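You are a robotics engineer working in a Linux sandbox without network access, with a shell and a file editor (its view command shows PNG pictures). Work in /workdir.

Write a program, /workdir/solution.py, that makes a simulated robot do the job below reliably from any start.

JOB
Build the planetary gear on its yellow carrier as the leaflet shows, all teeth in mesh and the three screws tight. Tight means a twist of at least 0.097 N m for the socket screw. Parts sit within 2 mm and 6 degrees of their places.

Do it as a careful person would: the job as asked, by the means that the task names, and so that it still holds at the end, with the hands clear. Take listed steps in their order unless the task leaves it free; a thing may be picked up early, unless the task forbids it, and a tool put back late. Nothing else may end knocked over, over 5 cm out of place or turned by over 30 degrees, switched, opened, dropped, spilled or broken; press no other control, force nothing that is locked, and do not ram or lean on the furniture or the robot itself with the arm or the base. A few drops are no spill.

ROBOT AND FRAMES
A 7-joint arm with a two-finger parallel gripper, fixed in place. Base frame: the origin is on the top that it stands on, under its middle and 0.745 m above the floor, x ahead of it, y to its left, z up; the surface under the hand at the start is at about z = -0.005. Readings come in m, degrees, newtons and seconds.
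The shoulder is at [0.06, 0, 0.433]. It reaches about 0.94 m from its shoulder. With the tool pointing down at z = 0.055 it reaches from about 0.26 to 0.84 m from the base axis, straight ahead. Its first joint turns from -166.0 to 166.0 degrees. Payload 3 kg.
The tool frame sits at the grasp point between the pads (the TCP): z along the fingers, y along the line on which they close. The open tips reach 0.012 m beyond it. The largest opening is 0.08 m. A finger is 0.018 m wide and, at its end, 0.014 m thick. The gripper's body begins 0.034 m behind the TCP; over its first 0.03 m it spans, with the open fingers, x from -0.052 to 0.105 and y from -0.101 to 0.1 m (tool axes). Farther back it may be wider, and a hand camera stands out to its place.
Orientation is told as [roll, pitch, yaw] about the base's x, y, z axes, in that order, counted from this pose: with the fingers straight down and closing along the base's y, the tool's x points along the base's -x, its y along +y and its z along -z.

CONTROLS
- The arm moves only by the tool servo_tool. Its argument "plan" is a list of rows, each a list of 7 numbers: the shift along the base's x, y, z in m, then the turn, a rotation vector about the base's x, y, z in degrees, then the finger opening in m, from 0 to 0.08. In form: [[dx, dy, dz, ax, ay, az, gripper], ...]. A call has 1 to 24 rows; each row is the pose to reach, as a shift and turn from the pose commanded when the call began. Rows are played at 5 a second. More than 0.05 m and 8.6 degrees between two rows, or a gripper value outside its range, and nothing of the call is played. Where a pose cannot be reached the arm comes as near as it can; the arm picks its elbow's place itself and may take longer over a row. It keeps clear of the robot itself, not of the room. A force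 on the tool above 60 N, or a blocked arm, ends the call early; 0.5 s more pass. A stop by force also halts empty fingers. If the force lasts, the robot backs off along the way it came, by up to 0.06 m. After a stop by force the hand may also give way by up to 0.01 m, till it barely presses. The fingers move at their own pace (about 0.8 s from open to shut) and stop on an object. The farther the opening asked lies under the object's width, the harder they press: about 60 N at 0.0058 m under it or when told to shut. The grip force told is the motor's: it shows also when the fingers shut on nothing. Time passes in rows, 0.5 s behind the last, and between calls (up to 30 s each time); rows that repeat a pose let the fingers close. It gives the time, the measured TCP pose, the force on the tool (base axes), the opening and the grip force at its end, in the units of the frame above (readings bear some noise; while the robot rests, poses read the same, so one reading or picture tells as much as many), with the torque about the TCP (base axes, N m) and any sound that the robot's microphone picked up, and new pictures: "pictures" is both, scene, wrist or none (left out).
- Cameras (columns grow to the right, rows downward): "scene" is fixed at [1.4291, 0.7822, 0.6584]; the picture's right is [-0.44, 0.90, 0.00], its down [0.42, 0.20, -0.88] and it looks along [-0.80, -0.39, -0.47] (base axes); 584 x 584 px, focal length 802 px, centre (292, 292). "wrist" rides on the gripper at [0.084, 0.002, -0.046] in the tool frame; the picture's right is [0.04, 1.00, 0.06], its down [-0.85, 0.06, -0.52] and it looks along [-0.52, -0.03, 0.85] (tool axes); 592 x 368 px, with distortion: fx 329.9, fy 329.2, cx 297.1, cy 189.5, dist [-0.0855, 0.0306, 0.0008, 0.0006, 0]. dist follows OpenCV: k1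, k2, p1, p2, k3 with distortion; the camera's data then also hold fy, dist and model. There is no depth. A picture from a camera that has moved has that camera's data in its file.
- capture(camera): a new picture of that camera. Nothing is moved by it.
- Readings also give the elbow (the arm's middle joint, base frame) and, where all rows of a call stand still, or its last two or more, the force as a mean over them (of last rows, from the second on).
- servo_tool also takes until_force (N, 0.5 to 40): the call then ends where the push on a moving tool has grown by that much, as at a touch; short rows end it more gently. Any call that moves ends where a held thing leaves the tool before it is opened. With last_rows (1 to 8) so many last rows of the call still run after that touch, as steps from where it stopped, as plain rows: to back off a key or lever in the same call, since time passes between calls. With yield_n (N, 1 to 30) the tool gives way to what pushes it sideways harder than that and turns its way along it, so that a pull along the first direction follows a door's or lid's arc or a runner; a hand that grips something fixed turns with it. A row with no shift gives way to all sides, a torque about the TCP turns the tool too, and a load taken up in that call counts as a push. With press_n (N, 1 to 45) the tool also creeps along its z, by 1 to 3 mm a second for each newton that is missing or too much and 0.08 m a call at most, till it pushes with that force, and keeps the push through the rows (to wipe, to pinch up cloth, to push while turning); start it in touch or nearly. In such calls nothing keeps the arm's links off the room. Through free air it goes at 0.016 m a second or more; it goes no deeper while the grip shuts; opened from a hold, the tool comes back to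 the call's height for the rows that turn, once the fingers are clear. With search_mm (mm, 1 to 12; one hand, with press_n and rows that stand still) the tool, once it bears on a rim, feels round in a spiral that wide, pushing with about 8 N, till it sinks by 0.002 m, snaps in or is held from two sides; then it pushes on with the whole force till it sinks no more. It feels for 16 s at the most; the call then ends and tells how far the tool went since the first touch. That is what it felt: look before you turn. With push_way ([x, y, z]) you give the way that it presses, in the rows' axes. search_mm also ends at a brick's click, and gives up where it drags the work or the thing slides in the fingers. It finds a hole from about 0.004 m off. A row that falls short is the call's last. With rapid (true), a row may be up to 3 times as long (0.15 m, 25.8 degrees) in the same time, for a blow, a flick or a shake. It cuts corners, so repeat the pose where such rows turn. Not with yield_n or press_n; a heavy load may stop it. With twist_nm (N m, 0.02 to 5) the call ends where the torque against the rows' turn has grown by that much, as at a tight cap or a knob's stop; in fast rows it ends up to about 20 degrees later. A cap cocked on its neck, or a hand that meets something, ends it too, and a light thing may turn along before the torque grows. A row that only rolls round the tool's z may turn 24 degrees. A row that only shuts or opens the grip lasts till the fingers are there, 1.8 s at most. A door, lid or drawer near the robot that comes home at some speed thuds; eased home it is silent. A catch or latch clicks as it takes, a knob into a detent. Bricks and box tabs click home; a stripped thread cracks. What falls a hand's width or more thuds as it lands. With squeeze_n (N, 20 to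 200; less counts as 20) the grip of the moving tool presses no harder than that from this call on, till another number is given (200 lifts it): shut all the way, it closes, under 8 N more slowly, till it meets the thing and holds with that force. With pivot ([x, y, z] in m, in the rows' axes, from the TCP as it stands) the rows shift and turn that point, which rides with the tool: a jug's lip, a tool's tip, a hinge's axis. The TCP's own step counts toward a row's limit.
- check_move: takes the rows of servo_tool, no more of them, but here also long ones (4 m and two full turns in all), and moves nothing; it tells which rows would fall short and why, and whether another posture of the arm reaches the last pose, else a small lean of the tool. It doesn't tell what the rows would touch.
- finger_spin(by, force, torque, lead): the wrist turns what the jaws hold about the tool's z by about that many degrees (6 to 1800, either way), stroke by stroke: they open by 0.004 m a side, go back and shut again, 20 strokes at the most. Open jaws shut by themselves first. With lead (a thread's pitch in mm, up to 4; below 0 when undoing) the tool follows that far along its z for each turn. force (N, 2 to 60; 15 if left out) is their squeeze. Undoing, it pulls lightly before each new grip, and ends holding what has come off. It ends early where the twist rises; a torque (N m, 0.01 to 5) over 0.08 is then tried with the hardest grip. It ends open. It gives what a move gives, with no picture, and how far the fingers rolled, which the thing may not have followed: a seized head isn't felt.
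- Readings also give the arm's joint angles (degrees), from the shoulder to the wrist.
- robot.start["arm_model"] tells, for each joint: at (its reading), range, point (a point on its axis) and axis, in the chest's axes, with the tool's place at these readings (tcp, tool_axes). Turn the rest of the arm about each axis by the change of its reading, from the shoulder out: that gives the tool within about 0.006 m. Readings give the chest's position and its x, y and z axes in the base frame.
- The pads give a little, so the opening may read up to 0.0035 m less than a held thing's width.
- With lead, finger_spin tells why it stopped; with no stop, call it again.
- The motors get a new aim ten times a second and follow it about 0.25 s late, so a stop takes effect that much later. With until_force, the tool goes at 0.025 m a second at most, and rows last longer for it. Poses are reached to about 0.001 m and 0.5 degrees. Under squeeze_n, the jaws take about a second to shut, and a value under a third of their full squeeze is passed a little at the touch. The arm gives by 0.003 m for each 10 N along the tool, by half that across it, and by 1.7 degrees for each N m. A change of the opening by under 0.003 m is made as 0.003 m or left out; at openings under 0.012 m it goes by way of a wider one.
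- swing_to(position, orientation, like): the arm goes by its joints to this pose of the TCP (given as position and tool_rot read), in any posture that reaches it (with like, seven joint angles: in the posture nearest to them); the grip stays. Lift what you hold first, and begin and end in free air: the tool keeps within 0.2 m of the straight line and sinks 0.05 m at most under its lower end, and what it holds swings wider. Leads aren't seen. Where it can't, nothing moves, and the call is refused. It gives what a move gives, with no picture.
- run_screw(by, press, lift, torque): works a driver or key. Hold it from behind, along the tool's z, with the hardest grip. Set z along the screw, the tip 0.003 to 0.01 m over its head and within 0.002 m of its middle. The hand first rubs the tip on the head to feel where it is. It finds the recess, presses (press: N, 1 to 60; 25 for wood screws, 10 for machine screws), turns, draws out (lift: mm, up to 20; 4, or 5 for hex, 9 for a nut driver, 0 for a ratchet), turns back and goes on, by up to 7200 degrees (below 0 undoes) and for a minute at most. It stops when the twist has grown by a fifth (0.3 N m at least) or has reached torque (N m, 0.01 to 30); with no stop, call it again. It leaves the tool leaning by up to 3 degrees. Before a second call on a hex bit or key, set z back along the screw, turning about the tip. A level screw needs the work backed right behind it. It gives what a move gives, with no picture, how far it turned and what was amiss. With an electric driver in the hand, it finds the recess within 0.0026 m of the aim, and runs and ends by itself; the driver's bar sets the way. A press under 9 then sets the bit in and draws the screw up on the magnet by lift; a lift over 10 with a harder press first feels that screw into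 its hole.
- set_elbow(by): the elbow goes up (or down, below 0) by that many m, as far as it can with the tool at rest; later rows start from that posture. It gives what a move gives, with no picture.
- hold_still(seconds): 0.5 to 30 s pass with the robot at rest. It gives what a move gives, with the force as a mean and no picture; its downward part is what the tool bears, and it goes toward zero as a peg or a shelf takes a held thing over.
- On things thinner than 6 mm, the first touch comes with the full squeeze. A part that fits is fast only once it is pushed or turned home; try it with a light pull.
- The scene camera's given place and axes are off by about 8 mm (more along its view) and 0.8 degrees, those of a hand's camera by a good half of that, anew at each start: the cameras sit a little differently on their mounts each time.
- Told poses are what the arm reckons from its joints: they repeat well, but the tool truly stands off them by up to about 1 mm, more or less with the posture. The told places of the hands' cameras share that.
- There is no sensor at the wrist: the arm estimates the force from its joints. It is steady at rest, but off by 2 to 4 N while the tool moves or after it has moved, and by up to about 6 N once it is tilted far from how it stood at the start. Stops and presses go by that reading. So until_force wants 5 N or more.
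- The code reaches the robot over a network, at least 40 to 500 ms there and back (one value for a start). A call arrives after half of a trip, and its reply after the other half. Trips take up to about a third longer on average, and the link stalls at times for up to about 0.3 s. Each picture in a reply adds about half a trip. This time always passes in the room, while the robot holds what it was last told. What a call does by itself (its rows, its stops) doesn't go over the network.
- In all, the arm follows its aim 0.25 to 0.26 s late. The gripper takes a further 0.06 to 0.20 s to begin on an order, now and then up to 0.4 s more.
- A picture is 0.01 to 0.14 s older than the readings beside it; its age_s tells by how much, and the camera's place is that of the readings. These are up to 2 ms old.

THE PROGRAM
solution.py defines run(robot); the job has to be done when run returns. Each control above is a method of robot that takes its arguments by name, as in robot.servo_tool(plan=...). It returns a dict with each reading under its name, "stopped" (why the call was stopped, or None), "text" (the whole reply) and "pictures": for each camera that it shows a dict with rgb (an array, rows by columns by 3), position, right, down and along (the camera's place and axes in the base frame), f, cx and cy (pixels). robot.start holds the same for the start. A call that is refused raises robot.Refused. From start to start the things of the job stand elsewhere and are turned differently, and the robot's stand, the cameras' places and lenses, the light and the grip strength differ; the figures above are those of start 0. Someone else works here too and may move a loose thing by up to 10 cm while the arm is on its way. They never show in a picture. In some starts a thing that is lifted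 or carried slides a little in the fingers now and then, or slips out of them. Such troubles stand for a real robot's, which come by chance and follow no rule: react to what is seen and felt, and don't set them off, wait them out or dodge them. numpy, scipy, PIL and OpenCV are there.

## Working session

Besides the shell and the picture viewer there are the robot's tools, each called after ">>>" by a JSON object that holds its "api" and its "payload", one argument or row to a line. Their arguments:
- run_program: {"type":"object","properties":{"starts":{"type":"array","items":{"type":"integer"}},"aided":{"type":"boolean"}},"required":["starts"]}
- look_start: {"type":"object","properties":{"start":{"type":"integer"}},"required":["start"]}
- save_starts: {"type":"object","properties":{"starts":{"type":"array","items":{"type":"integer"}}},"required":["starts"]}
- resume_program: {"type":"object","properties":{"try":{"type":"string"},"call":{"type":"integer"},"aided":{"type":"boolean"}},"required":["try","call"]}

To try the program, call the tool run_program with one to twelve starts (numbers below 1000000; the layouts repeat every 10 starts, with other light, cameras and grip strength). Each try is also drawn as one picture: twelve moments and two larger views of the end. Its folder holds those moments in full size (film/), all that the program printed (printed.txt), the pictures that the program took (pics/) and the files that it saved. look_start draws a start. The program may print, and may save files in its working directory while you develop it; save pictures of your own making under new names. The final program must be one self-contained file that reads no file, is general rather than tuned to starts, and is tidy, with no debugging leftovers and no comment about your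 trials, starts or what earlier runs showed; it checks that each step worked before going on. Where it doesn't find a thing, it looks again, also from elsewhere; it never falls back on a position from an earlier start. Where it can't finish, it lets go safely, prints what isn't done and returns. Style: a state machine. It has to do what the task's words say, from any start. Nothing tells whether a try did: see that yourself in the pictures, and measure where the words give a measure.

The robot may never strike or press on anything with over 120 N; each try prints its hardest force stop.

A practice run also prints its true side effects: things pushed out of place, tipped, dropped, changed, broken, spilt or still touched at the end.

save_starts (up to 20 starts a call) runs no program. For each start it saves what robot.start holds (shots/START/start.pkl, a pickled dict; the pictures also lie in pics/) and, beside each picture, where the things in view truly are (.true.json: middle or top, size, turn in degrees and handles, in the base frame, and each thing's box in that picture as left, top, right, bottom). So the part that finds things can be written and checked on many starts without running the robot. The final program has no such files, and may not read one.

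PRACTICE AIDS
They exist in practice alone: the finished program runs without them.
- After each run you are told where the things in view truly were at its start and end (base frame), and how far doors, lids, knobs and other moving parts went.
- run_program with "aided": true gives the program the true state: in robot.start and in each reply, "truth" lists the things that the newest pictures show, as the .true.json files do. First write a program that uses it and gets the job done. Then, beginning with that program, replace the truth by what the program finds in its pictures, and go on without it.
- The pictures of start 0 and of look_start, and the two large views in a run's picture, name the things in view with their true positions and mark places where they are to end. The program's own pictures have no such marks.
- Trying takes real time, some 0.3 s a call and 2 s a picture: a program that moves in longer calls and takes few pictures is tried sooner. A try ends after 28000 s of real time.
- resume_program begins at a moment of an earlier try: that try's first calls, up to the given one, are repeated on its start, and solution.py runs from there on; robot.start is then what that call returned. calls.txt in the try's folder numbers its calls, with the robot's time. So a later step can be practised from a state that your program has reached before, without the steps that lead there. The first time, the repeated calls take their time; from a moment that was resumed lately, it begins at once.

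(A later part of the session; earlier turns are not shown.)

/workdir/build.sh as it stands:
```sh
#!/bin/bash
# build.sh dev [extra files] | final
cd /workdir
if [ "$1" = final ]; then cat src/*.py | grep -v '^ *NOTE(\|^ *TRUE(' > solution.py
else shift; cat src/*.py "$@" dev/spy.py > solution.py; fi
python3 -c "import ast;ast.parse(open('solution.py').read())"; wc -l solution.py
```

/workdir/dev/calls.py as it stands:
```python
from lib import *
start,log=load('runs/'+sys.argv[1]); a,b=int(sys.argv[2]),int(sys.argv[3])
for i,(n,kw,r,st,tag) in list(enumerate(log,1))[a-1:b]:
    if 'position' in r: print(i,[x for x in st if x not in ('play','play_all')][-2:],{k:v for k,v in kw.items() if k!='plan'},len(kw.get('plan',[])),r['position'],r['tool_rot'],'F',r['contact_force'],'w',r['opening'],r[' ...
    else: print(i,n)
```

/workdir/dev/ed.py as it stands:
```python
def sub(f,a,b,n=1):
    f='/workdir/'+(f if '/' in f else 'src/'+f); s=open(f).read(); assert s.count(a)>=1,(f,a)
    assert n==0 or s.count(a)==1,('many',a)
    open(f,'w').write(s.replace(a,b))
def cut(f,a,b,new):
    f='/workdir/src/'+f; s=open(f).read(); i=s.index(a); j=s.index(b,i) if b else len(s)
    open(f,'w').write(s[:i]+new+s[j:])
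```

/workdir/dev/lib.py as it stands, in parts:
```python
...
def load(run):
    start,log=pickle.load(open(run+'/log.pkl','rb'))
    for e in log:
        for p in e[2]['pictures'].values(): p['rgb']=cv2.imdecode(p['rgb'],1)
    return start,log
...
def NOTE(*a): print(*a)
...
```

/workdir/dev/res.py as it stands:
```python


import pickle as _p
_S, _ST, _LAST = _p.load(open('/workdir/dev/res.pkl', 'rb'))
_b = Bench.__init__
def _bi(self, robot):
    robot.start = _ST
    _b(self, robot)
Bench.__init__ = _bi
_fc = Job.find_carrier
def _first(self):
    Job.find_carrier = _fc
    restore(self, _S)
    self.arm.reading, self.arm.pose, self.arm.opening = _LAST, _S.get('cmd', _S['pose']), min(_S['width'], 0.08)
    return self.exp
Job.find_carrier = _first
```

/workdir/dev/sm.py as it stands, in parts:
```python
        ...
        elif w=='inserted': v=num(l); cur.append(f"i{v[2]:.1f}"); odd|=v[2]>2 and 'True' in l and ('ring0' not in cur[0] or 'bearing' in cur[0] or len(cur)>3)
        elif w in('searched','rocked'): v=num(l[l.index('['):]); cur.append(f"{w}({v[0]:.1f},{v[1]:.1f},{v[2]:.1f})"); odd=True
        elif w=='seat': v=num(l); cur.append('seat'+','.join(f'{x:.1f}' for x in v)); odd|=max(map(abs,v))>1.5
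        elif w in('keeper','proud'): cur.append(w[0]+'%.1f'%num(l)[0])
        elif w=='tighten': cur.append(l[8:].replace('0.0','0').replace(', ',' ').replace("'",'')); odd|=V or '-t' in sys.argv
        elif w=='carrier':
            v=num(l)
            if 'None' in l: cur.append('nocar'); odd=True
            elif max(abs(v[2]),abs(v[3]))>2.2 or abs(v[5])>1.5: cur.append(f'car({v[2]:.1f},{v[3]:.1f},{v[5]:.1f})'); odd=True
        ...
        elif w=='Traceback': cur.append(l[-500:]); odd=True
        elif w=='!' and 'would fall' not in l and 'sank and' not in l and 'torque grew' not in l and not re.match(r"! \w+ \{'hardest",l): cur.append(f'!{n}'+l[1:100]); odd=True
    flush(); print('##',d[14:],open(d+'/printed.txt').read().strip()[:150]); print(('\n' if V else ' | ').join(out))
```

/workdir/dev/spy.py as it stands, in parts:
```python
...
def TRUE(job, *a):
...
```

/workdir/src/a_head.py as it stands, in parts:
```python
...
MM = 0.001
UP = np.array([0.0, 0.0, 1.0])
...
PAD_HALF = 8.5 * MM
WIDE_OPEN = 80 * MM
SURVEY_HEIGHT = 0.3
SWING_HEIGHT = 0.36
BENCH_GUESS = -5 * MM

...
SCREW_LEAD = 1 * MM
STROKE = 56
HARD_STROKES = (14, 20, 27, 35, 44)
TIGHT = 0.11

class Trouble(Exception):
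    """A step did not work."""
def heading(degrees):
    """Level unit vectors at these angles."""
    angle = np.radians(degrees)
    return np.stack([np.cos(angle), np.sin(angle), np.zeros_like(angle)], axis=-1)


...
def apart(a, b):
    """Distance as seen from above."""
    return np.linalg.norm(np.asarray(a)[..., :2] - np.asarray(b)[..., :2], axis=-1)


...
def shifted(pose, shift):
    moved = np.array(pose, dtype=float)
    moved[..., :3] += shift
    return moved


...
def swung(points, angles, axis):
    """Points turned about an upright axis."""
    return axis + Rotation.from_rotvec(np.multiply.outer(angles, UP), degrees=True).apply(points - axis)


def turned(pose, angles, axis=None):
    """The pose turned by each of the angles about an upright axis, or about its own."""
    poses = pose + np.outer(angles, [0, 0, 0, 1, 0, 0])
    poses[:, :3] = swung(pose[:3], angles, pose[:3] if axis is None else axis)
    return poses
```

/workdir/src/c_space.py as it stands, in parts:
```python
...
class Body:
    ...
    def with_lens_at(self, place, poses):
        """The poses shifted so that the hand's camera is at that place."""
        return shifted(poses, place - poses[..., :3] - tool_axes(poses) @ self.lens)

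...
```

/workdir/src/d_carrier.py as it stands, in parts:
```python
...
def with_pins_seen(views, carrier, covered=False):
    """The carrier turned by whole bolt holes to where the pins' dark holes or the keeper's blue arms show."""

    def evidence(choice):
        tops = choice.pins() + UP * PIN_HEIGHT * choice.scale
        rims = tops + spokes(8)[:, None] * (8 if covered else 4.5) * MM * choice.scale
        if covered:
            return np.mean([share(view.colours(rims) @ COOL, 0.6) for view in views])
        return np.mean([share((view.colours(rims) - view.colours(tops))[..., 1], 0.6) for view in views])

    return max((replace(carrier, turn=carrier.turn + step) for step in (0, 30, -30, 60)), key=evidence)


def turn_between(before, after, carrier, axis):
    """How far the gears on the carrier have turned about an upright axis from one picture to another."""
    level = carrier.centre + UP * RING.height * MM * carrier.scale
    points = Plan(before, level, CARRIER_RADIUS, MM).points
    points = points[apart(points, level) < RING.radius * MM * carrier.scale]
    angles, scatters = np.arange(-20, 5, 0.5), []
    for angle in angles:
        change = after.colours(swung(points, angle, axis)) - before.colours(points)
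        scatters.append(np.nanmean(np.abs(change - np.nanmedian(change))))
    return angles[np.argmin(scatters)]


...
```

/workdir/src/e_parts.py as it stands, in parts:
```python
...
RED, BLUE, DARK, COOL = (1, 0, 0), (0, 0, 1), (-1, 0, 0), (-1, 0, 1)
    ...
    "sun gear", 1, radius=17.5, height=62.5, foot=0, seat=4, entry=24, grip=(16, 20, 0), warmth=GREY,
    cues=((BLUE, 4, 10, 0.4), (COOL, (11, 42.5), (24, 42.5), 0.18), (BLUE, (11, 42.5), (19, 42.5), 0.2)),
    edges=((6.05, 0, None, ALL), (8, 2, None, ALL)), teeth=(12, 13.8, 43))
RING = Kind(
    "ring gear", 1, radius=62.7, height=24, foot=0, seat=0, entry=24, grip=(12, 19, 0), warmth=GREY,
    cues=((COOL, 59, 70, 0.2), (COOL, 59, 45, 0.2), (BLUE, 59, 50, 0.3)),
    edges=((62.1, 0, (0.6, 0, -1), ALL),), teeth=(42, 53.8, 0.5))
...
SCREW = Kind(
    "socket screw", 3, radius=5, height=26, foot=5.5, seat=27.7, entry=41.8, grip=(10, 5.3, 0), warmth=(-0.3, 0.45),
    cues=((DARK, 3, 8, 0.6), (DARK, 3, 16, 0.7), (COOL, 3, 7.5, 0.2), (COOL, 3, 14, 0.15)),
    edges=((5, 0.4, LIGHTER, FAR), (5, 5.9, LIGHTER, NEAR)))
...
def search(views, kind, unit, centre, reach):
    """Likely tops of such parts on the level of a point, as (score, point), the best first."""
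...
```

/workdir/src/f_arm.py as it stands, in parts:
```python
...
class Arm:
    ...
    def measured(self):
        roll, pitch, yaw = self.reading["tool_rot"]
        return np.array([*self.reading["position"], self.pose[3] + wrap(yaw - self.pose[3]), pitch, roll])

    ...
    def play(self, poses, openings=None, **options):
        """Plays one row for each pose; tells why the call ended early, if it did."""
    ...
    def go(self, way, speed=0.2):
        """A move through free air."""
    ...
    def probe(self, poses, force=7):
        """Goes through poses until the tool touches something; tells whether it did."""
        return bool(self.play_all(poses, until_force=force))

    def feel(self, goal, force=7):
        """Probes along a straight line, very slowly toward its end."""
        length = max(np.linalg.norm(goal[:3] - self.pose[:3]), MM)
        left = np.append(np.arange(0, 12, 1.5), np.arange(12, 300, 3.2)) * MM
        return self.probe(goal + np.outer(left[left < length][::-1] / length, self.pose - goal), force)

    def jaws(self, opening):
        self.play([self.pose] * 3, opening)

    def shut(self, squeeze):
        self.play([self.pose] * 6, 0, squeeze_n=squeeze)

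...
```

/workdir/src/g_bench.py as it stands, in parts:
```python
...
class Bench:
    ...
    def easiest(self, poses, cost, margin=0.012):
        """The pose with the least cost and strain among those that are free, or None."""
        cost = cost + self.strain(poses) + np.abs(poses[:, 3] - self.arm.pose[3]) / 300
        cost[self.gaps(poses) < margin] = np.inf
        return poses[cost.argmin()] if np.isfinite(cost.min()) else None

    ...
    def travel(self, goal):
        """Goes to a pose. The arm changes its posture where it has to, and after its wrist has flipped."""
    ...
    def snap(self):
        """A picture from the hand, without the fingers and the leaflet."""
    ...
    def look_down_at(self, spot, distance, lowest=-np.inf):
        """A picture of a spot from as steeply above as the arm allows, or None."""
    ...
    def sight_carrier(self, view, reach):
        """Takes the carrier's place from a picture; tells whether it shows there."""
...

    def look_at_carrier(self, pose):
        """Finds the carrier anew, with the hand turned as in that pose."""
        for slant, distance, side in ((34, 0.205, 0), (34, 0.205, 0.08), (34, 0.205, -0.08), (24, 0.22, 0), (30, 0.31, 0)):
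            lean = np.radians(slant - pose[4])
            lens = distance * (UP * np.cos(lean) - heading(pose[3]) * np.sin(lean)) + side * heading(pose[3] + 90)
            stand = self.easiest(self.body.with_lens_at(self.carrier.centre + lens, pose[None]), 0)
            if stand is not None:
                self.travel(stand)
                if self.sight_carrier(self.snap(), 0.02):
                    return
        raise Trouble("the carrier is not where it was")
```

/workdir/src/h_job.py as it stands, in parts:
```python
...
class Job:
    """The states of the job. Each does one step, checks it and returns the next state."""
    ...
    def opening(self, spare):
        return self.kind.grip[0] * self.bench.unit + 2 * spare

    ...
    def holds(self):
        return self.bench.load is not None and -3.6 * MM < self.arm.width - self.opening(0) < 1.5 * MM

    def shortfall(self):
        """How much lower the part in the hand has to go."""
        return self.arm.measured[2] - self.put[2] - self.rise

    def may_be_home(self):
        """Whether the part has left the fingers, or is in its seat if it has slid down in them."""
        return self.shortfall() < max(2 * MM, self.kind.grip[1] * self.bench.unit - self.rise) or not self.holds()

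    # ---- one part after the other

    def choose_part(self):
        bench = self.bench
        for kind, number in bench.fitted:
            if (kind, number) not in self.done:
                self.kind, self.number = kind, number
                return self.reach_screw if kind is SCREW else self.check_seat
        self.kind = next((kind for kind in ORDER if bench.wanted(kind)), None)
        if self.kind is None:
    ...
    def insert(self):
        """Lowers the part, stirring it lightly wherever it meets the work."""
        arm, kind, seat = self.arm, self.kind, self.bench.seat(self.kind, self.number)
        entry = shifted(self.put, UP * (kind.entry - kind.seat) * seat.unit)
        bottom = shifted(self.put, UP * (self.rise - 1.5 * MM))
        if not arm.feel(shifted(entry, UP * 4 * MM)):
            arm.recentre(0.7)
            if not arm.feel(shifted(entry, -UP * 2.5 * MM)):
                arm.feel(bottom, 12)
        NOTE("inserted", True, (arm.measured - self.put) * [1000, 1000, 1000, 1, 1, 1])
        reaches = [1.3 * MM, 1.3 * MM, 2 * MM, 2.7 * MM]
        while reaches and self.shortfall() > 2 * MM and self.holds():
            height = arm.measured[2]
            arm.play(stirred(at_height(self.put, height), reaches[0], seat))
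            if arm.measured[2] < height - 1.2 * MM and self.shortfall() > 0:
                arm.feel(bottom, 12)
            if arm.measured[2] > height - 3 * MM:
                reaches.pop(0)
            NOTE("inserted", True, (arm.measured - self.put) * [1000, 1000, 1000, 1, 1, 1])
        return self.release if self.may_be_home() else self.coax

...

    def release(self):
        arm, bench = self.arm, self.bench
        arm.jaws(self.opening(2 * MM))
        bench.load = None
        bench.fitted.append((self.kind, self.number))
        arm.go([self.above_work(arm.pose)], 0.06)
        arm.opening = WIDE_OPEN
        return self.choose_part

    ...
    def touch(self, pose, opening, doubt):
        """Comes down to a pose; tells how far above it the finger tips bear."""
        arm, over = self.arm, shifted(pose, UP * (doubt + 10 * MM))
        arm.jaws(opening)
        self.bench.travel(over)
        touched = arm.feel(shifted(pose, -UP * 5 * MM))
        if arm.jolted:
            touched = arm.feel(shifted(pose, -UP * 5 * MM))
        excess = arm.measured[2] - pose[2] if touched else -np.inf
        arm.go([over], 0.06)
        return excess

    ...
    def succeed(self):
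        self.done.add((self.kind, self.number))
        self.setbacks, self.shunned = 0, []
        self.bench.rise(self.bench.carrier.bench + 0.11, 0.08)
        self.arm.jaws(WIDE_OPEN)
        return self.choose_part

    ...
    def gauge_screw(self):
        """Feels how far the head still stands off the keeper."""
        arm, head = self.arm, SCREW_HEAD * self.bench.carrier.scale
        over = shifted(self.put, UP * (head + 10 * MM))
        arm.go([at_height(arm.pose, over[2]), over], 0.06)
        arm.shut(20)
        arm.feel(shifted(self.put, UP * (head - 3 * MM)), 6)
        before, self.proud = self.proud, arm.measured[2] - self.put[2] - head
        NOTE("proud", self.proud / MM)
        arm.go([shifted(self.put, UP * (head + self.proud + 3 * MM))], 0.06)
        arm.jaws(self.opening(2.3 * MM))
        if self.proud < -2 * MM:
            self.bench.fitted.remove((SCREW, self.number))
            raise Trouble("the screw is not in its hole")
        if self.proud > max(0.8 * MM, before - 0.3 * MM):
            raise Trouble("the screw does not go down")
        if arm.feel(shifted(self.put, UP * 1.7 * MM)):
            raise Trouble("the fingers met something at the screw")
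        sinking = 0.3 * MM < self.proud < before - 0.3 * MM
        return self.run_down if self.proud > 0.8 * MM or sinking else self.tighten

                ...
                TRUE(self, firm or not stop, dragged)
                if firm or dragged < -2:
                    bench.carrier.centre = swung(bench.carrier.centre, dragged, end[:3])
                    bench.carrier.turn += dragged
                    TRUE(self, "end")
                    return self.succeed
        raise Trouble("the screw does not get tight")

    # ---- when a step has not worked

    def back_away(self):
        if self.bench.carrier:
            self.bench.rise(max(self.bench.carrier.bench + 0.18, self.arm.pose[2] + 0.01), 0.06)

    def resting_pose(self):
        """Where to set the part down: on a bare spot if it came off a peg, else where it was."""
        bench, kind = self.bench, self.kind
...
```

```bash
cd /workdir && for d in 010_start0 011_start0 012_start0 014_start0 015_start0 019_start26 020_start26 021_start26; do echo "## $d"; cat runs/$d/notes.txt runs/$d/printed.txt 2>/dev/null | grep -v ' ! ' | cut -c1-330 | head -c 1500; done; echo; echo '## 013'; head -c 1500 runs/013_start0/printed.txt
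```

```text
## 010_start0
0 Traceback (most recent call last): File "solution.py", line 1383, in run _run(Spy()) ~~~~^^^^^^^ File "solution.py", line 1333, in run job = Job(robot) File "solution.py", line 1405, in _keep _init(self, robot); TAG['job'] = self ~~~~~^^^^^^^^^^^^^ File "solution.py", line 1050, in __init__ self.bench = Bench(robot) ~~~~~^^^^^
0 cpu 1
CRASH
## 011_start0
5 turned [ 0.1033 -0.0172 0.7581 0.2395 0.4 0. ] 0.0092 [('sun gear', [0.437, 0.258, 0.053], 171.0), ('keeper p', [0.44, 0.25, 0.062], -159.0), ('socket s', [0.459, 0.286, 0.055], -20.0), ('socket s', [0.401, 0.264, 0.061], 77.0), ('planet c', [0.437, 0.258, 0.025], -159.0)]
8 turned [ 0.2033 -0.2172 0.6581 0.4395 0.4 0. ] 0.0089 [('sun gear', [0.437, 0.258, 0.053], 171.0), ('keeper p', [0.44, 0.25, 0.062], -159.0), ('socket s', [0.459, 0.286, 0.055], -19.0), ('socket s', [0.401, 0.264, 0.061], 12.0), ('planet c', [0.437, 0.258, 0.025], -159.0)]
11 turned [ 0.2033 -0.0172 0.7581 -0.0605 0.2 0. ] 0.0089 [('sun gear', [0.437, 0.258, 0.053], 171.0), ('keeper p', [0.44, 0.25, 0.062], -159.0), ('socket s', [0.459, 0.286, 0.055], -18.0), ('socket s', [0.401, 0.264, 0.061], -54.0), ('planet c', [0.437, 0.258, 0.025], -159.0)]
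14 turned [-0.8967 2.483 0.7581 0.0395 0.3 -0.1 ] 0.0089 [('sun gear', [0.438, 0.258, 0.053], 171.0), ('keeper p', [0.441, 0.25, 0.062], -159.0), ('socket s', [0.46, 0.287, 0.055], -17.0), ('socket s', [0.402, 0.265, 0.061], -116.0), ('planet c', [0.438, 0.259, 0.025], -159.0)]
17 turned [-0.9967 2.583 0.7581 0.3395 0.4 0. ] 0.0089 [('sun gear', [0.439, 0.258, 0.053], 172.0), ('keeper p', [0.442, 0.25, 0.062], -158.0), ('socket s', [0.461, 0.286, 0.055], -16.0), ('socket s', [0.403, 0.264, 0.06], -178.0), ('planet c', [0.439, 0.258, 0.025], -159.0)]
20 turned [-0.1967 -0.9172 0.3581 0.2395 0.3 -0.1 ] 0.0086 [('sun gear', [0.434, 0.241, 0.053], 149.0), ('keeper ## 012_start0
4 touch 0 True [ 0.5033 -0.1172 1.658 -0.0605 0.5 -0.4 ] [-0.4 -1.3 0.9]
7 touch -30 True [ 0.2033 -0.3172 1.758 -29.76 0.6 -0.3 ] [ 0.1 -0.1 1.1]
10 touch 30 True [ 0.2033 0.0828 1.558 30.14 0.5 -0.2 ] [ 0.2 -1.7 3. ]
13 start [('socket s', [0.459, 0.286, 0.055], -20.0), ('socket s', [0.401, 0.264, 0.061], 141.0), ('planet c', [0.437, 0.258, 0.025], -159.0)]
14 spin 0 961.0 [ 0.4033 -0.1172 7.658 -27.96 0.1 -0.2 ] 0.0175 [0.5, -0.2, -0.5] 0.21 56.0 1 [44.0, -2.8, 16.9, 61.9]
15 truth [('socket s', [0.459, 0.286, 0.055], -20.0), ('socket s', [0.401, 0.264, 0.061], 86.0), ('planet c', [0.437, 0.258, 0.025], -159.0)]
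17 tight 0.2 969.0 [ 0.6033 -0.0172 7.958 7.939 0. -0.5 ] 0.0162 [-0.8, 0.1, 0.2] -0.02 12.0 1 None
18 truth [('socket s', [0.459, 0.286, 0.055], -20.0), ('socket s', [0.401, 0.264, 0.061], 72.0), ('planet c', [0.437, 0.258, 0.025], -159.0)]
19 tight 0.25 974.6 [ 0.6033 -0.1172 7.858 -3.76 -0.1 -0.3 ] 0.0162 [0.3, -0.9, 0.1] 0.11 12.0 1 None
20 truth [('socket s', [0.459, 0.286, 0.055], -20.0), ('socket s', [0.401, 0.264, 0.061], 59.0), ('planet c', [0.437, 0.258, 0.025], -159.0)]
21 tight 0.3 980.1 [ 0.6033 -0.2172 7.858 -15.96 -0.2 -0.2 ] 0.0173 [-0.2, -0.3, 0.1] 0.15 12.0 1 None
22 truth [('socket s', [0.459, 0.286, 0.055], -20.0), ('socket s', [0.401, 0.264, 0.061], 46.0), ('planet c', [0.437, 0.258, 0.025], -159.0)]
24 tight 0.4 987.8 [-0.4967 -0.3172 7.258 7.84 -0.2 -0.2 ] 0.0159 [1.0, -0.8, 0.0] 0.21 12.0 1 None
25 truth [('socket s', [0.459, 0.286, 0.055], ## 014_start0
3 touch True [-0.3854 0.4386 1.758 -0.0605 0.3 -0.3 ] [ 1.3 -2.4 1.3]
13 short [0.21, 0.2, 0.22, 0.21, 0.22, 0.21] long [0.22, 0.22, 0.21]
25 stroke 15 -15 0.13 [0.33, 0.34, 0.35, 0.34, 0.31] [0.2, 0.2, 0.2, 0.21, 0.21] 0.0089 59.6 0.4 [-23.0, -159.0]
37 stroke 15 -15 0.106 [0.32, 0.27, 0.13, 0.05, 0.08] [0.06, 0.07, 0.07, 0.06, 0.06] 0.0089 59.9 0.1 [-25.0, -159.0]
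43 stroke -15 15 -0.035 [0.04, 0.02] [0.07, 0.06] 0.0084 60.5 -0.1 [-24.0, -159.0]
55 stroke 20 -20 0.0 [0.06, 0.15, 0.09, 0.14, 0.15] [0.12, 0.12, 0.12, 0.11, 0.12] 0.0097 17.4 0.0 [-24.0, -159.0]
67 stroke 3 -3 0.194 [0.25, 0.17, 0.12, 0.26, 0.26] [0.01, 0.02, 0.02, 0.02, 0.02] 0.0089 59.9 0.2 [-25.0, -159.0]
79 stroke 3 -3 0.088 [0.37, 0.22, 0.31, 0.3, 0.2] [0.19, 0.19, 0.2, 0.19, 0.19] 0.0089 59.3 0.4 [-26.0, -159.0]
91 stroke 3 -3 0.224 [0.32, 0.21, 0.2, 0.19, 0.28] [0.01, 0.02, 0.01, 0.02, 0.02] 0.0086 60.0 0.3 [-27.0, -159.0]
103 stroke 3 -3 0.094 [0.33, 0.25, 0.32, 0.36, 0.25] [0.21, 0.22, 0.21, 0.21, 0.19] 0.0089 60.0 0.4 [-28.0, -159.0]
115 stroke 3 -3 0.108 [0.35, 0.22, 0.2, 0.33, 0.19] [0.16, 0.15, 0.15, 0.14, 0.15] 0.0089 59.4 0.1 [-28.0, -159.0]
116 cpu 1
## 015_start0
6 key 0.0165 [ 0.0371 0.2927 0.1128 21.1 0.4 -0.2 ]
12 touch True [ 0.4592 0.2856 0.1755 40.3 0.3 -0.3 ] [-20.0, -140.0, -159.0]
15 search stopped in row 2: it sank and bears again, or is held from two sides; the commanded pose is now the measured one [ 0.4578 0.2916 0.1714 39.9 1.5 -1.1 ] [-20.0, -140.0, -159.0]
19 turn 10 -0.14 [-0.12] -0.5 [-14.0, -131.0, -159.0]
22 turn 20 -0.07 [-0.04] -0.3 [-3.0, -120.0, -159.0]
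25 turn 30 -0.13 [-0.09] -0.1 [7.0, -110.0, -159.0]
28 turn 40 0.08 [0.08] 0.0 [18.0, -100.0, -159.0]
31 turn 50 0.03 [0.05] -0.2 [28.0, -90.0, -159.0]
34 turn 60 0.06 [0.06] -0.2 [38.0, -80.0, -159.0]
37 turn 50 0.11 [0.08] 0.0 [30.0, -90.0, -159.0]
40 turn 40 0.14 [0.14] 0.4 [22.0, -100.0, -159.0]
43 turn 35 0.08 [0.06] 0.2 [18.0, -105.0, -159.0]
46 turn 30 0.11 [0.09] 0.4 [13.0, -110.0, -159.0]
49 turn 25 0.09 [0.05] 0.1 [8.0, -115.0, -159.0]
52 turn 20 0.14 [0.11] 0.3 [3.0, -120.0, -159.0]
55 turn 15 0.2 [0.12] 0.5 [-1.0, -125.0, -159.0]
58 turn 10 0.37 [0.35] 0.4 [-6.0, -130.0, -159.0]
61 turn 5 0.23 [0.2] 0.6 [-11.0, -134.0, -159.0]
64 turn 0 0.37 [0.35] 0.4 [-16.0, -140.0, -159.0]
67 turn -5 0.6 [0.57] 0.6 [-21.0, -144.0, -159.0]
70 turn -10 0.62 [0.61] 0.6 [-25.0, -149.0, -159.0]
73 turn -15 0.77 [0.75] 0.9 [-30.0, -154.0, -159.0]
76 turn -20 0.73 [0.7] 0.9 [-35.0, -159.0, -159.0]
79 turn -25 0.76 [0.73] 1.2 [-39.0, -164.0, -159.0]
82 turn -30 0.8 [0.8] 1.2 [-44.0, -169.0, -159.0]
85 turn -35 0.82 [0.73] 1.2 [-49.0, -174.0, -159.0]
85 cpu 1
## 019_start26
1 Traceback (most recent call last): File "solution.py", line 1588, in run _run(Spy()) ~~~~^^^^^^^ File "solution.py", line 1500, in run state = state() File "solution.py", line 1535, in exp y0 = tr(); NOTE('start', stand, y0, tr.carrier) File "solution.py", line 1533, in tr return s[0]['yaw'] ~^^^ IndexError: list index out of 
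1 cpu 1
CRASH
## 020_start26
2 start [ 0.5293 0.1593 0.0647 103.9 0. 0. ] 140.0 ([0.537, 0.129], 14.0)
37 deep14 [(0.04, 7.8, 10.0), (-0.02, 7.8, 11.0), (-0.01, 7.8, 12.0), (0.06, 7.8, 13.0), (0.05, 7.8, 15.0)] ([0.537, 0.129], 14.0) reset (2, 13.0)
68 shallow14 [(0.05, 7.8, 13.0), (0.07, 7.8, 14.0), (-0.01, 7.0, 14.0), (0.05, 7.0, 14.0), (0.0, 7.8, 14.0)] ([0.537, 0.129], 14.0) reset (1, 11.0)
99 deep slow [(0.11, 7.8, 12.0), (0.06, 7.8, 13.0), (0.05, 7.8, 13.0), (0.16, 7.8, 13.0), (0.06, 7.8, 14.0)] ([0.537, 0.129], 14.0) reset (1, 12.0)
134 deep fast [(0.01, 7.8, 20.0), (0.03, 7.8, 21.0), (0.09, 7.8, 22.0), (-0.05, 7.8, 25.0), (-0.06, 7.8, 25.0)] ([0.537, 0.129], 14.0) reset (2, 12.0)
169 touch14 [(0.04, 7.8, 13.0), (0.08, 7.8, 14.0), (0.0, 7.8, 15.0), (0.06, 7.8, 16.0), (0.02, 7.8, 17.0)] ([0.537, 0.129], 14.0) reset (2, 10.0)
221 deep 60 [(0.15, 8.2, 22.0), (0.02, 8.2, 23.0), (0.02, 8.2, 24.0), (-0.09, 8.2, 26.0), (0.14, 7.8, 27.0)] ([0.537, 0.128], 14.0) reset (5, 12.0)
241 TROUBLE row 1 steps farther than a row can; nothing moved
288 calibrated [ 0.0013 0.0028 -0.0064 -0.0005 0.0066 0.0074] Carrier(centre=array([0.537 , 0.1284, 0.0124]), turn=103.8, scale=0.9412) [-0.0005 -0.0184 0.0193]
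288 stock socket screw [0.7533 0.3671 0.018 ] 0.8
288 stock socket screw [0.7783 0.3459 0.018 ] 0.8
291 stock socket screw [0.7533 0.3671 0.018 ] 0.91
291 stock socket screw [0.7783 0.3459 0.018 ] 0.86
291 key [Post(top=array([0.7121, 0.4022, 0.0972]), radius=0.0094, bore=-1.0), Box(centre=array([0.7121, 0.4022, 0## 021_start26
2 start [ 0.5293 0.1593 0.0647 103.9 0. 0. ] 140.0 ([0.537, 0.129], 14.0)
40 scan [(32, 0.14, 8.2, 2.0), (29, 0.14, 8.2, ''), (26, 0.2, 8.2, 5.0), (23, 0.06, 8.2, ''), (20, 0.08, 8.2, 6.0), (17, 0.16, 8.2, ''), (14, 0.1, 8.2, 6.0), (11, 0.24, 7.8, ''), (8, 0.07, 7.8, 6.0), (5, 0.16, 7.8, ''), (2, 0.3, 7.8, 7.0), (-1, 0.17, 7.8, ''), (-4, 0.08, 7.8, 9.0), (-7, 0.26, 7.8, ''), (-10, 0.19, 7.8, 12.0), (-
53 twist 0.014 0.15 [(3, False, -31, 0.0, 14.0, ''), (8, False, -32, 0.0, 14.0, ''), (20, False, -29, 0.06, 14.0, '')]
65 twist 0.014 0.25 [(3, False, -31, 0.0, 14.0, ''), (8, False, -32, 0.0, 14.0, ''), (20, False, -29, 0.03, 14.0, '')]
77 twist 0.014 0.35 [(3, False, -31, 0.0, 14.0, ''), (8, False, -32, -0.01, 14.0, ''), (20, False, -28, 0.02, 14.0, '')]
92 twist 0 0.15 [(3, True, 30, -0.06, 8.2, 19.0), (8, True, 31, 0.03, 8.2, 19.0), (20, True, 30, -0.02, 8.2, 19.0)]
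107 twist 0 0.25 [(3, True, 26, -0.04, 8.2, 20.0), (8, False, -32, 0.13, 8.2, 21.0), (20, True, -23, -0.02, 7.8, 21.0)]
122 twist 0 0.35 [(3, True, 15, -0.06, 8.2, 22.0), (8, False, -32, 0.14, 8.2, 23.0), (20, False, -28, 0.0, 7.8, 23.0)]
122 stopped in row 6: the torque grew by the amount asked; the commanded pose is now the measured one
122 cpu 1
Not done: 2 x socket screw not fitted; screw 1 not tight; screw 2 not tight; screw 3 not tight

## 013
```

```bash
cd /workdir && cp -r src dev/src_v3 && python3 - <<'E'
import sys; sys.path.insert(0,'dev')
from ed import *
sub('e_parts.py','cues=((BLUE, 4, 10, 0.4), (COOL, (11, 42.5), (24, 42.5), 0.18), (BLUE, (11, 42.5), (19, 42.5), 0.2)),',
 'cues=((COOL, 4, (26, 42.5), 0.15), (COOL, (11, 42.5), (22, 42.5), 0.15), (None, (11, 42.5), (19, 42.5), 0.3)),')
sub('a_head.py','HARD_STROKES = (14, 20, 27, 35, 44)\n','HARD_STROKE = 28\n')
sub('a_head.py','WIDE_OPEN = 80 * MM\n','WIDE_OPEN = 80 * MM\nGIVE = 0.3 * MM  # along the tool, for each newton\nFIRM_PUSH = 38\n')
sub('f_arm.py','''    def jaws(self, opening):''','''    def push(self, goal):
        """Pushes firmly down toward a pose; the arm gives, so it aims deeper."""
        self.probe(np.linspace(self.pose, shifted(goal, -UP * (GIVE * FIRM_PUSH + 5 * MM)), 24), FIRM_PUSH)

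    def jaws(self, opening):''')
cut('g_bench.py','    def look_at_carrier(self, pose):',None,'''    def look_at_carrier(self, pose):
        """Finds the carrier anew, if it can be with the hand turned as in that pose."""
        stands = ((34, 0.205, 0), (34, 0.205, 0.08), (34, 0.205, -0.08), (24, 0.22, 0), (30, 0.31, 0))
        for slant, distance, side in stands:
            lean = np.radians(slant - pose[4])
            lens = distance * (UP * np.cos(lean) - heading(pose[3]) * np.sin(lean)) + side * heading(pose[3] + 90)
            stand = self.easiest(self.body.with_lens_at(self.carrier.centre + lens, pose[None]), 0)
            if stand is not None:
                self.travel(stand)
                if self.sight_carrier(self.snap(), 0.02):
                    return
        view = self.look_down_at(self.carrier.centre, 0.24)
        if not (view and self.sight_carrier(view, 0.02)):
            raise Trouble("the carrier is not where it was")
''')
cut('h_job.py','        return self.release if self.may_be_home() else self.coax','    def release(self):','''        if self.holds() and self.sticks(self.shortfall()):
            return self.push_home
        if self.may_be_home():
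            return self.release
        raise Trouble(f"the {kind.name} does not go in")

    def push_home(self):
        self.arm.push(self.put)
        NOTE("pushed", (self.arm.measured - self.put) * [1000, 1000, 1000, 1, 1, 1])
        return self.release

''')
sub('h_job.py','''    # ---- one part after the other
''','''    def sticks(self, height):
        """Whether a part that high above its seat has gone on part of the way and may be pushed the rest."""
        way = max(self.kind.entry - self.kind.seat - 6, 5) * self.bench.unit
        return self.kind not in (RING, SCREW) and 2 * MM < height < way

    # ---- one part after the other
''')
sub('h_job.py','''        """Comes down to a pose; tells how far above it the finger tips bear."""''','''        """Comes down to a pose, pushing home what sticks; tells how far above it the finger tips bear."""''')
sub('h_job.py','''        if arm.jolted:
            touched''','''        if self.sticks(arm.measured[2] - pose[2]):
            arm.push(pose)
            NOTE("pushed", (arm.measured - pose) * [1000, 1000, 1000, 1, 1, 1])
        if arm.jolted:
            touched''')
cut('h_job.py','        if self.proud > max(0.8 * MM, before - 0.3 * MM):','    # ---- when a step has not worked','''        if self.proud > max(1.1 * MM, before - 0.3 * MM):
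            raise Trouble("the screw does not go down")
        if arm.feel(shifted(self.put, UP * 1.7 * MM)):
            raise Trouble("the fingers met something at the screw")
        return self.run_down if self.proud > 1.1 * MM else self.tighten

    def strokes_for(self, depth, length):
        """How many whole strokes of that length sink the screw by that depth."""
        return int(depth / (SCREW_LEAD * self.bench.carrier.scale) * 360 / length)

    def stroke(self, middle, length, squeeze, count=1):
        """Turns the wrist back, shuts the fingers on the screw, turns it and opens them."""
        arm, wide = self.arm, self.opening(2.3 * MM)
        angles = np.tile([-1, 1, 3, 3, 3, 1, -1, -3, -3, -3], count) * length / 6
        stopped = arm.play(turned(middle, angles), np.tile([wide] * 4 + [0] * 5 + [wide], count), squeeze_n=squeeze)
        if stopped or apart(arm.measured, arm.pose) > 2.5 * MM:
            raise Trouble("the fingers met something at the screw")

    def run_down(self):
        """Turns the screw with a light grip until its head is nearly down."""
        middle = self.arm.pose
        for _ in range(self.strokes_for(self.proud - 0.25 * MM, 2 * STROKE)):
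            self.stroke(middle, STROKE, 20, 2)
        return self.gauge_screw

    def resists(self, middle):
        """A slow stroke with the hardest grip; tells whether the wrist felt the twist of a tight screw."""
        arm, way = self.arm, turned(middle, np.linspace(0.5, -0.5, 11) * HARD_STROKE)
        arm.go(way[:1])
        arm.shut(200)
        stopped = arm.play(way, twist_nm=TIGHT)
        arm.jaws(self.opening(2.3 * MM))
        arm.go(way[-1:])
        if stopped and "torque" not in stopped:
            raise Trouble("the fingers met something at the screw")
        return bool(stopped)

    def tighten(self):
        """More hard strokes than the gap takes, until the wrist feels the twist or the whole work turns along."""
        bench, middle = self.bench, shifted(self.put, UP * 0.8 * MM)
        self.arm.go(turned(middle, [-HARD_STROKE / 2]))
        first = bench.snap()
        TRUE(self, "before")
        for left in range(self.strokes_for(max(self.proud, 0) + 0.65 * MM, HARD_STROKE), -15, -1):
            if left > 0:
                self.stroke(middle, HARD_STROKE, 200)
            firm = left <= 0 and self.resists(middle)
            dragged = turn_between(first, bench.snap(), bench.carrier, middle[:3])
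            TRUE(self, firm or left > 0, dragged)
            if firm or dragged < -2:
                bench.carrier.centre = swung(bench.carrier.centre, dragged, middle[:3])
                bench.carrier.turn += dragged
                TRUE(self, "end")
                return self.succeed
        raise Trouble("the screw does not get tight")

''')
sub('d_carrier.py','np.arange(-20, 5, 0.5)','np.arange(-HARD_STROKE - 5, 5, 0.5)')
sub('d_carrier.py','(0, 30, -30, 60)','(0, 30, -30, -60)')
sub('dev/sm.py',"elif w in('searched','rocked')","elif w in('pushed',)")
sub('dev/sm.py',"elif w=='!' and 'would fall' not in l","elif w=='!' and not l.endswith(\"can': 'row 1'}\") and 'would fall' not in l")
sub('dev/sm.py',"cur.append('nocar'); odd=True","cur.append('nocar') if V else 0")
sub('dev/sm.py',"cur.append(l[8:].replace('0.0','0').replace(', ',' ').replace(\"'\",'')); odd|=V or '-t' in sys.argv","t=l[8:].replace(\"'\",'').split(', ')[1:-1]; cur.append(f't{len(t)}x{t.count(\"x\")}:{t[-1]}' if t else l[8:]); odd|=V or '-t' in sys.argv")
E
cat > dev/exp.py <<'E'
def exp(self):
    b, arm = self.bench, self.arm
    mid = shifted(self.put, UP * 1.7 * MM)
    arm.go([mid])
    for k in range(3):
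        for _ in range(6 if k == 0 else 1): self.stroke(mid, -STROKE + 9 * k, 200, 2)
        self.proud = np.inf
        state = self.gauge_screw
        while state != self.succeed: state = state()
    self.succeed()
    b.look_at_carrier(arm.pose)
Job.exp = exp
E
python3 dev/mkres.py 031_start59 1142 exp && ./build.sh dev dev/res.py dev/exp.py
```

```text
1841 solution.py
```

>>> {"api": "resume_program", "payload": {
  "try": "031_start59",
  "call": 1142,
  "aided": true
}}

```text
start 59: the program ran to its end; ended at 2490 s after 108 calls; force stops 0; side effects: none; picture: runs/037_start59/film.png
truly, at the start (base frame, m): thrust washer middle [0.391, 0.188, 0.019], turned 53.0 degrees; thrust washer middle [0.347, 0.226, 0.019], turned -128.0 degrees; thrust washer middle [0.304, 0.263, 0.019], turned -113.0 degrees; needle bearing middle [0.358, 0.126, 0.017], turned -151.0 degrees; needle bearing middle [0.314, 0.18, 0.017], turned 115.0 degrees; needle bearing middle [0.263, 0.19, 0.017], turned -139.0 degrees; planet gear middle [0.319, 0.1, 0.017], turned 149.0 degrees; planet gear middle [0.264, 0.127, 0.017], turned 11.0 degrees; planet gear middle [0.22, 0.164, 0.017], turned 36.0 degrees; spacer collar middle [0.266, 0.04, 0.021], turned 50.0 degrees; spacer collar middle [0.222, 0.077, 0.021], turned 50.0 degrees; spacer collar middle [0.178, 0.114, 0.021], turned 50.0 degrees; thrust button middle [0.191, 0.317, 0.001], turned 28.0 degrees; sun gear middle [0.124, 0.286, 0.027], turned 24.0 degrees; ring gear middle [0.627, 0.433, 0.009], turned 57.0 degrees; keeper plate middle [0.481, 0.575, 0.008], turned 74.0 degrees
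truly, at the end (base frame, m): thrust washer middle [0.426, 0.385, 0.018], turned -8.0 degrees; planet gear middle [0.426, 0.385, 0.03], turned 65.0 degrees; planet gear middle [0.46, 0.428, 0.03], turned -52.0 degrees; planet gear middle [0.407, 0.437, 0.03], turned -27.0 degrees; spacer collar middle [0.426, 0.385, 0.043], turned -50.0 degrees; spacer collar middle [0.461, 0.428, 0.043], turned 28.0 degrees; spacer collar middle [0.406, 0.437, 0.043], turned -22.0 degrees; sun gear middle [0.432, 0.416, 0.049], turned -37.0 degrees; ring gear middle [0.43, 0.416, 0.028], turned 16.0 degrees; keeper plate middle [0.425, 0.421, 0.057], turned 51.0 degrees; socket screw middle [0.426, 0.385, 0.051], turned 127.0 degrees; socket screw middle [0.46, 0.428, 0.051], turned 59.0 degrees; socket screw middle [0.406, 0.437, 0.051], turned 108.0 degrees; planet carrier middle [0.431, 0.417, 0.024], turned -69.0 degrees; hex key middle [0.594, 0.635, 0.056], turned 54.0 degrees; leaflet middle [0.157, 0.574, 0.129], turned 38.0 degrees
```

```bash
cd /workdir && grep -v ' ! ' runs/037_start59/notes.txt | cut -c1-600
```

```text
10 proud 1.781
21 proud 0.0807
38 tighten 28 57 85/0.0/-0.5 112 121/-7.0/-7.5
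42 proud 0.4807
59 tighten 29 57 85/-1.0/0.0 95/-2.0/-1.5 96/-3.0/-2.5
63 proud 0.0807
102 tighten 28 56 73/0.0/-0.5 74/-1.0/-0.5 74/-1.0/-1.0 75/-1.0/-1.0 75/-1.0/-1.5 75/-1.0/-1.5 75/-1.0/-1.5 76/-2.0/-1.0 x77/-2.0/-2.0 76/-2.0/-2.0
108 carrier 0.02 0 (array([-0.2283, 0.303 , 0.0106]), -0.169)
108 cpu 3 127
```

```bash
cd /workdir && python3 - <<'E'
import sys,glob,re; sys.path.insert(0,'dev')
from lib import *
for d in sorted(glob.glob('runs/027*')+glob.glob('runs/031*')+glob.glob('runs/022*')+glob.glob('runs/016*')):
    try: start,log=pickle.load(open(d+'/log.pkl','rb'))
    except: continue
    kind=None
    for i,(n,kw,r,st,tag) in enumerate(log,1):
        if tag: kind=tag.get('kind')
        if 'passed its limit' in (r.get('stopped') or ''):
            row=int(re.search(r'row (\d+)',r['stopped'])[1]); p=np.vstack([[0]*7,kw['plan']]) if 'plan' in kw else None
            print(d[5:],i,kind,[x for x in st if x not in('play','play_all','run')][:3],re.search(r'\(the[^)]*\)',r['stopped'])[0],row,len(p)-1,np.round((p[row]-p[row-1])[:3]*1000,1),r['opening'],r['position'])
E
python3 dev/calls.py 031_start56 78 88 | cut -c1-170; grep -A8 '^73 =====' runs/031_start56/notes.txt | cut -c1-200; grep 'measure thrust button' runs/031_start56/notes.txt
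```

```text
016_start27 634 socket screw ['reach_screw', 'touch', 'feel'] (the readings are from after the stop) 6 7 [ 0.   0.  -2.2] 0.0154 [0.3495, 0.3037, 0.069]
016_start28 88 thrust button ['insert', 'feel', 'follow'] (the readings are from after the stop) 5 5 [0. 0. 0.] 0.0176 [0.4772, 0.1001, 0.0245]
027_start41 670 keeper plate ['check_seat', 'touch', 'feel'] (the readings are from after the stop) 17 19 [ 0.  -0.  -1.5] 0.0213 [0.258, -0.4394, 0.0858]
027_start47 674 keeper plate ['check_seat', 'touch', 'feel'] (the readings are from after the stop) 17 19 [ 0.   0.  -1.5] 0.0216 [0.3253, 0.2754, 0.0823]
031_start57 200 thrust washer ['insert', 'feel', 'probe'] (the readings are from after the stop) 16 16 [ 0.   0.  -1.5] 0.0299 [0.3473, 0.301, 0.0257]
031_start57 825 keeper plate ['check_seat', 'touch', 'feel'] (the readings are from after the stop) 19 20 [-0.   0.  -1.5] 0.0218 [0.3247, 0.2743, 0.0824]
031_start57 826 keeper plate ['check_seat', 'touch', 'feel'] (the readings are from after the stop) 3 5 [-0.   0.  -1.5] 0.0218 [0.325, 0.2744, 0.082]
78 ['travel', 'go'] {} 4 [0.2999, 0.06, 0.0763] [-0.1, 11.8, 0.0] F [0.4, 0.3, -0.8] w 0.08 0.0 
79 capture
80 ['grasp', 'go'] {} 2 [0.2999, 0.06, 0.0761] [-0.1, 11.9, 0.0] F [0.4, 0.3, -0.8] w 0.026 0.0 
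81 check_move
82 ['feel', 'probe'] {'until_force': 7} 23 [0.2867, 0.0602, 0.0197] [0.0, 11.9, 0.0] F [-0.1, 1.0, -0.1] w 0.026 0.1 
83 ['feel', 'probe'] {'until_force': 7} 7 [0.2863, 0.0594, 0.0092] [-0.1, 11.9, 0.0] F [0.6, 3.2, -0.4] w 0.026 0.1 
84 ['grasp', 'shut'] {'squeeze_n': 40} 6 [0.2864, 0.0593, 0.0092] [-0.1, 11.9, 0.0] F [0.6, 3.2, -0.4] w 0.0 38.6 
85 ['let_go', 'jaws'] {} 3 [0.2863, 0.0593, 0.0091] [-0.1, 11.9, 0.0] F [0.6, 3.2, -0.4] w 0.023 0.0 
86 check_move
87 ['rise', 'go'] {} 16 [0.286, 0.0601, 0.1737] [0.0, 11.9, 0.0] F [-0.3, 0.0, -1.4] w 0.023 0.0 
88 ['let_go', 'jaws'] {} 3 [0.2861, 0.06, 0.1737] [0.0, 11.9, 0.0] F [-0.3, 0.0, -1.4] w 0.08 0.0 
73 ===== thrust button 0
73 plan 5.105 Hold(pitch=12, twist=0) [ 0.2861 0.0595 0.0102 -0. 12. 0. ]
79 measure thrust button [0.2834 0.0599 0.0004] moved [-0.1857 0.3788 -0.943 ] alike 1.0 support 0.93 0.0 1.0
79 replan 5.373 Hold(pitch=12, twist=0) [ 0.2859 0.0599 0.0092 0. 12. 0. ]
84 grasped 0.0 [ 0.4696 -0.5598 -0.0423 0. -0.1 -0.1 ]
84 TROUBLE the thrust button is not in the fingers
89 ! swing_toward {'would fall short': 'row 4, 5, 6, 7, 8, 9, 10, 11, 12, 13, 14 (row 4: joint 5, 6 at its end (1 is at the shoulder); short by 0.008 m and 1.0 degrees; another posture of the arm reac
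90 ! swing_toward {'would fall short': 'row 4, 5, 6, 7, 8, 9, 10, 11, 12 (row 4: joint 5, 6 at its end (1 is at the shoulder); short by 0.008 m and 1.0 degrees; another posture of the arm reaches the 
91 ! swing_toward {'would fall short': 'row 4, 5, 6, 7, 8, 9, 10, 11 (row 4: joint 5, 6 at its end (1 is at the shoulder); short by 0.008 m and 0.0 degrees; another posture of the arm reaches the last
79 measure thrust button [0.2834 0.0599 0.0004] moved [-0.1857 0.3788 -0.943 ] alike 1.0 support 0.93 0.0 1.0
152 measure thrust button [0.3753 0.0662 0.0006] moved [ 0.7187 0.2204 -0.7987] alike 1.0 support 0.85 0.0 1.0
```

```bash
cd /workdir && grep -h -o "'hardest[^}]*}" runs/0{16,22,27,31}*/notes.txt | sort | uniq -c | head; python3 - <<'E'
import sys,glob,re; sys.path.insert(0,'dev')
from lib import *
start,log=pickle.load(open('runs/031_start57/log.pkl','rb'))
for i in (199,200,825,826):
    r=log[i-1][2]; print(i,{k:v for k,v in r.items() if k in('stopped','contact_force','stops so far','position','time') or 'hard' in k})
E
grep -n 'force' runs/031_start57/calls.txt | head -3 | cut -c1-200; sed -n '200p;825,826p' runs/031_start57/calls.txt | cut -c1-250
```

```text
     10 'hardest press of base, trunk or arm so far': '115 N'}
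      7 'hardest press of base, trunk or arm so far': '59 N'}
     22 'hardest press of base, trunk or arm so far': '73 N'}
199 {'stopped': None, 'time': 308.0, 'position': [0.3474, 0.3011, 0.0589], 'contact_force': [-1.9, 0.2, -1.4]}
200 {'stopped': 'stopped in row 16: the force on the tool passed its limit at 60 N (the readings are from after the stop); the commanded pose is now the measured one', 'time': 312.1, 'position': [0.3473, 0.301, 0.0257], 'contact_force': [-2.5, -2.1, 1.8], 'stops so far': '1, the hardest at 60 N'}
825 {'stopped': 'stopped in row 19: the force on the tool passed its limit at 60 N (the readings are from after the stop); the commanded pose is now the measured one', 'time': 1316.8, 'position': [0.3247, 0.2743, 0.0824], 'contact_force': [-0.8, 0.4, -0.2], 'stops so far': '2, the hardest at 60 N'}
826 {'stopped': 'stopped in row 3: the force on the tool passed its limit at 60 N (the readings are from after the stop); the commanded pose is now the measured one', 'time': 1317.9, 'position': [0.325, 0.2744, 0.082], 'contact_force': [-3.2, -1.5, 3.5], 'stops so far': '3, the hardest at 60 N'}
200 312.1 s servo_tool
825 1316.8 s servo_tool
826 1317.9 s servo_tool
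```

```bash
cd /workdir && grep -l "hardest press" runs/*/notes.txt; awk 'length>120 && !/^ *(NOTE|TRUE)\(/ {print FILENAME": "FNR": "length}' src/*.py; cat src/e_tleaf.py; ./build.sh final; python3 - <<'E'
import ast,re,collections
s=open('/workdir/solution.py').read(); t=ast.parse(s)
names=[n.name for n in ast.walk(t) if isinstance(n,(ast.FunctionDef,ast.ClassDef))]
names+=[x.id for n in t.body if isinstance(n,ast.Assign) for x in ast.walk(n.targets[0]) if isinstance(x,ast.Name)]
names+=[n.attr for n in ast.walk(t) if isinstance(n,ast.Attribute) and isinstance(n.ctx,ast.Store)]
print([n for n in set(names) if len(re.findall(r'\b'+n+r'\b',s))<2])
for f in ast.walk(t):
    if isinstance(f,ast.FunctionDef):
        st={n.id for n in ast.walk(f) if isinstance(n,ast.Name) and isinstance(n.ctx,ast.Store)}|{a.arg for a in f.args.args}
        ld={n.id for n in ast.walk(f) if isinstance(n,ast.Name) and isinstance(n.ctx,ast.Load)}
        if st-ld-{'_'}: print(f.name,st-ld-{'_'})
E
```

```text
runs/027_start40/notes.txt
src/h_job.py: 147: 122


# ---------------------------------------------------------------------------- what stands in the way

def find_leaflet(views, carrier):
    """The leaflet's stand: a light sheet that leans back from an edge on the bench.

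    A guess is the middle of that edge (x, y), its bearing and the sheet's size.
    """
    # Places on the outline, the way into the sheet there, and whether an edge belongs there.
    outline = np.array([(u, 0, 0, 1, 1) for u in np.linspace(-0.47, 0.47, 11)]
                       + [(side / 2, v, -side, 0, 1) for side in (-1, 1) for v in (0.08, 0.2, 0.35, 0.5)]
                       + [(side * u, 0, 0, 1, -1) for side in (-1, 1) for u in (0.53, 0.56, 0.6)])

    def axes_of(guesses):
        back, slope = heading(guesses[:, 2] + 90), np.radians(LEAFLET_SLOPE)
        return np.stack([heading(guesses[:, 2]), back * np.cos(slope) + UP * np.sin(slope)], axis=1)

    def fitness(guesses, margin):
        feet = np.insert(guesses[:, :2], 2, carrier.bench, axis=1)[:, None]
        rim = outline[:, :2] * LEAFLET_SIZE[:2] * guesses[:, 3, None, None]
        inside, outside = (feet + (rim + outline[:, 2:4] * way) @ axes_of(guesses) for way in (margin, -margin))
        total, count = 0, 0.2
        for view in views:
            sheet, beside = view.colours(inside), view.colours(outside)
            light = np.clip((sheet - beside)[..., 2] / 0.45, 0, 1) * (np.ptp(sheet, axis=-1) < 0.3)
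            total, count = total + np.nan_to_num(light), count + np.isfinite(light)
        return total / count @ outline[:, 4] / (outline[:, 4] > 0).sum()

    ticks = np.arange(-0.5, 0.5, 0.02)
    guesses = np.array([(*(carrier.centre[:2] + (x, y)), np.degrees(np.arctan2(y, x)) + turn, size)
                        for x in ticks for y in ticks if 0.1 < np.hypot(x, y) < 0.5
                        for turn in range(-150, -29, 5) for size in (0.95, 1.1)])
    steps = np.array(np.meshgrid(*[(0, -1, 1)] * 4)).reshape(4, -1).T * (0.5, 0.5, 200, 2.5)
    for margin in np.array([14, 11, 9, 7, 6, 5, 4, 4]) * MM:
        score = np.concatenate([fitness(batch, margin) for batch in np.array_split(guesses, len(guesses) // 4000 + 1)])
        best = guesses[np.argsort(-score)[:8]]
        slid = [(*(best[0, :2] + heading(best[0, 2])[:2] * shift), best[0, 2], size)
                for shift in np.arange(-0.08, 0.08, 0.004) for size in np.arange(0.8, 1.3, 0.02)]
        guesses = np.vstack([*(best[:, None] + steps * margin), slid])
    if score.max() < 0.4:
        return None
    across, upward = axes_of(best)[0]
    axes = np.column_stack([across, upward, np.cross(upward, across)])
    half = LEAFLET_SIZE * best[0, 3] / 2
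    return Box(np.append(best[0, :2], carrier.bench) + axes @ (half * (0, 1, 1)), half + 4 * MM, axes)


def find_key(views, carrier, screws):
    """The shape of the key, which stands with its red handle at one end of the row of screws."""
    unit = carrier.scale * MM
    middle = np.append(np.mean(screws, axis=0)[:2], carrier.bench)
    row = bearing(np.linalg.svd(screws[:, :2] - middle[:2])[2][0])
    axes = np.column_stack([heading(row), heading(row + 90), UP])

    def redness(handle):
        bar = handle + np.linspace(-0.7, 0.7, 9)[:, None] * axes[:, 1] * KEY_HANDLE[1] * unit
        return np.nanmedian([view.colours(bar) @ (1, -1, 0) for view in views] + [np.zeros(9)])

    handle = max((middle + axes @ (side * KEY_OFFSET, 0, KEY_HEIGHT) * unit for side in (1, -1)), key=redness)
    return [Post(handle, 10 * unit), Box(handle, np.array(KEY_HANDLE) * unit + 3 * MM, axes)]
1708 solution.py
['run']
```

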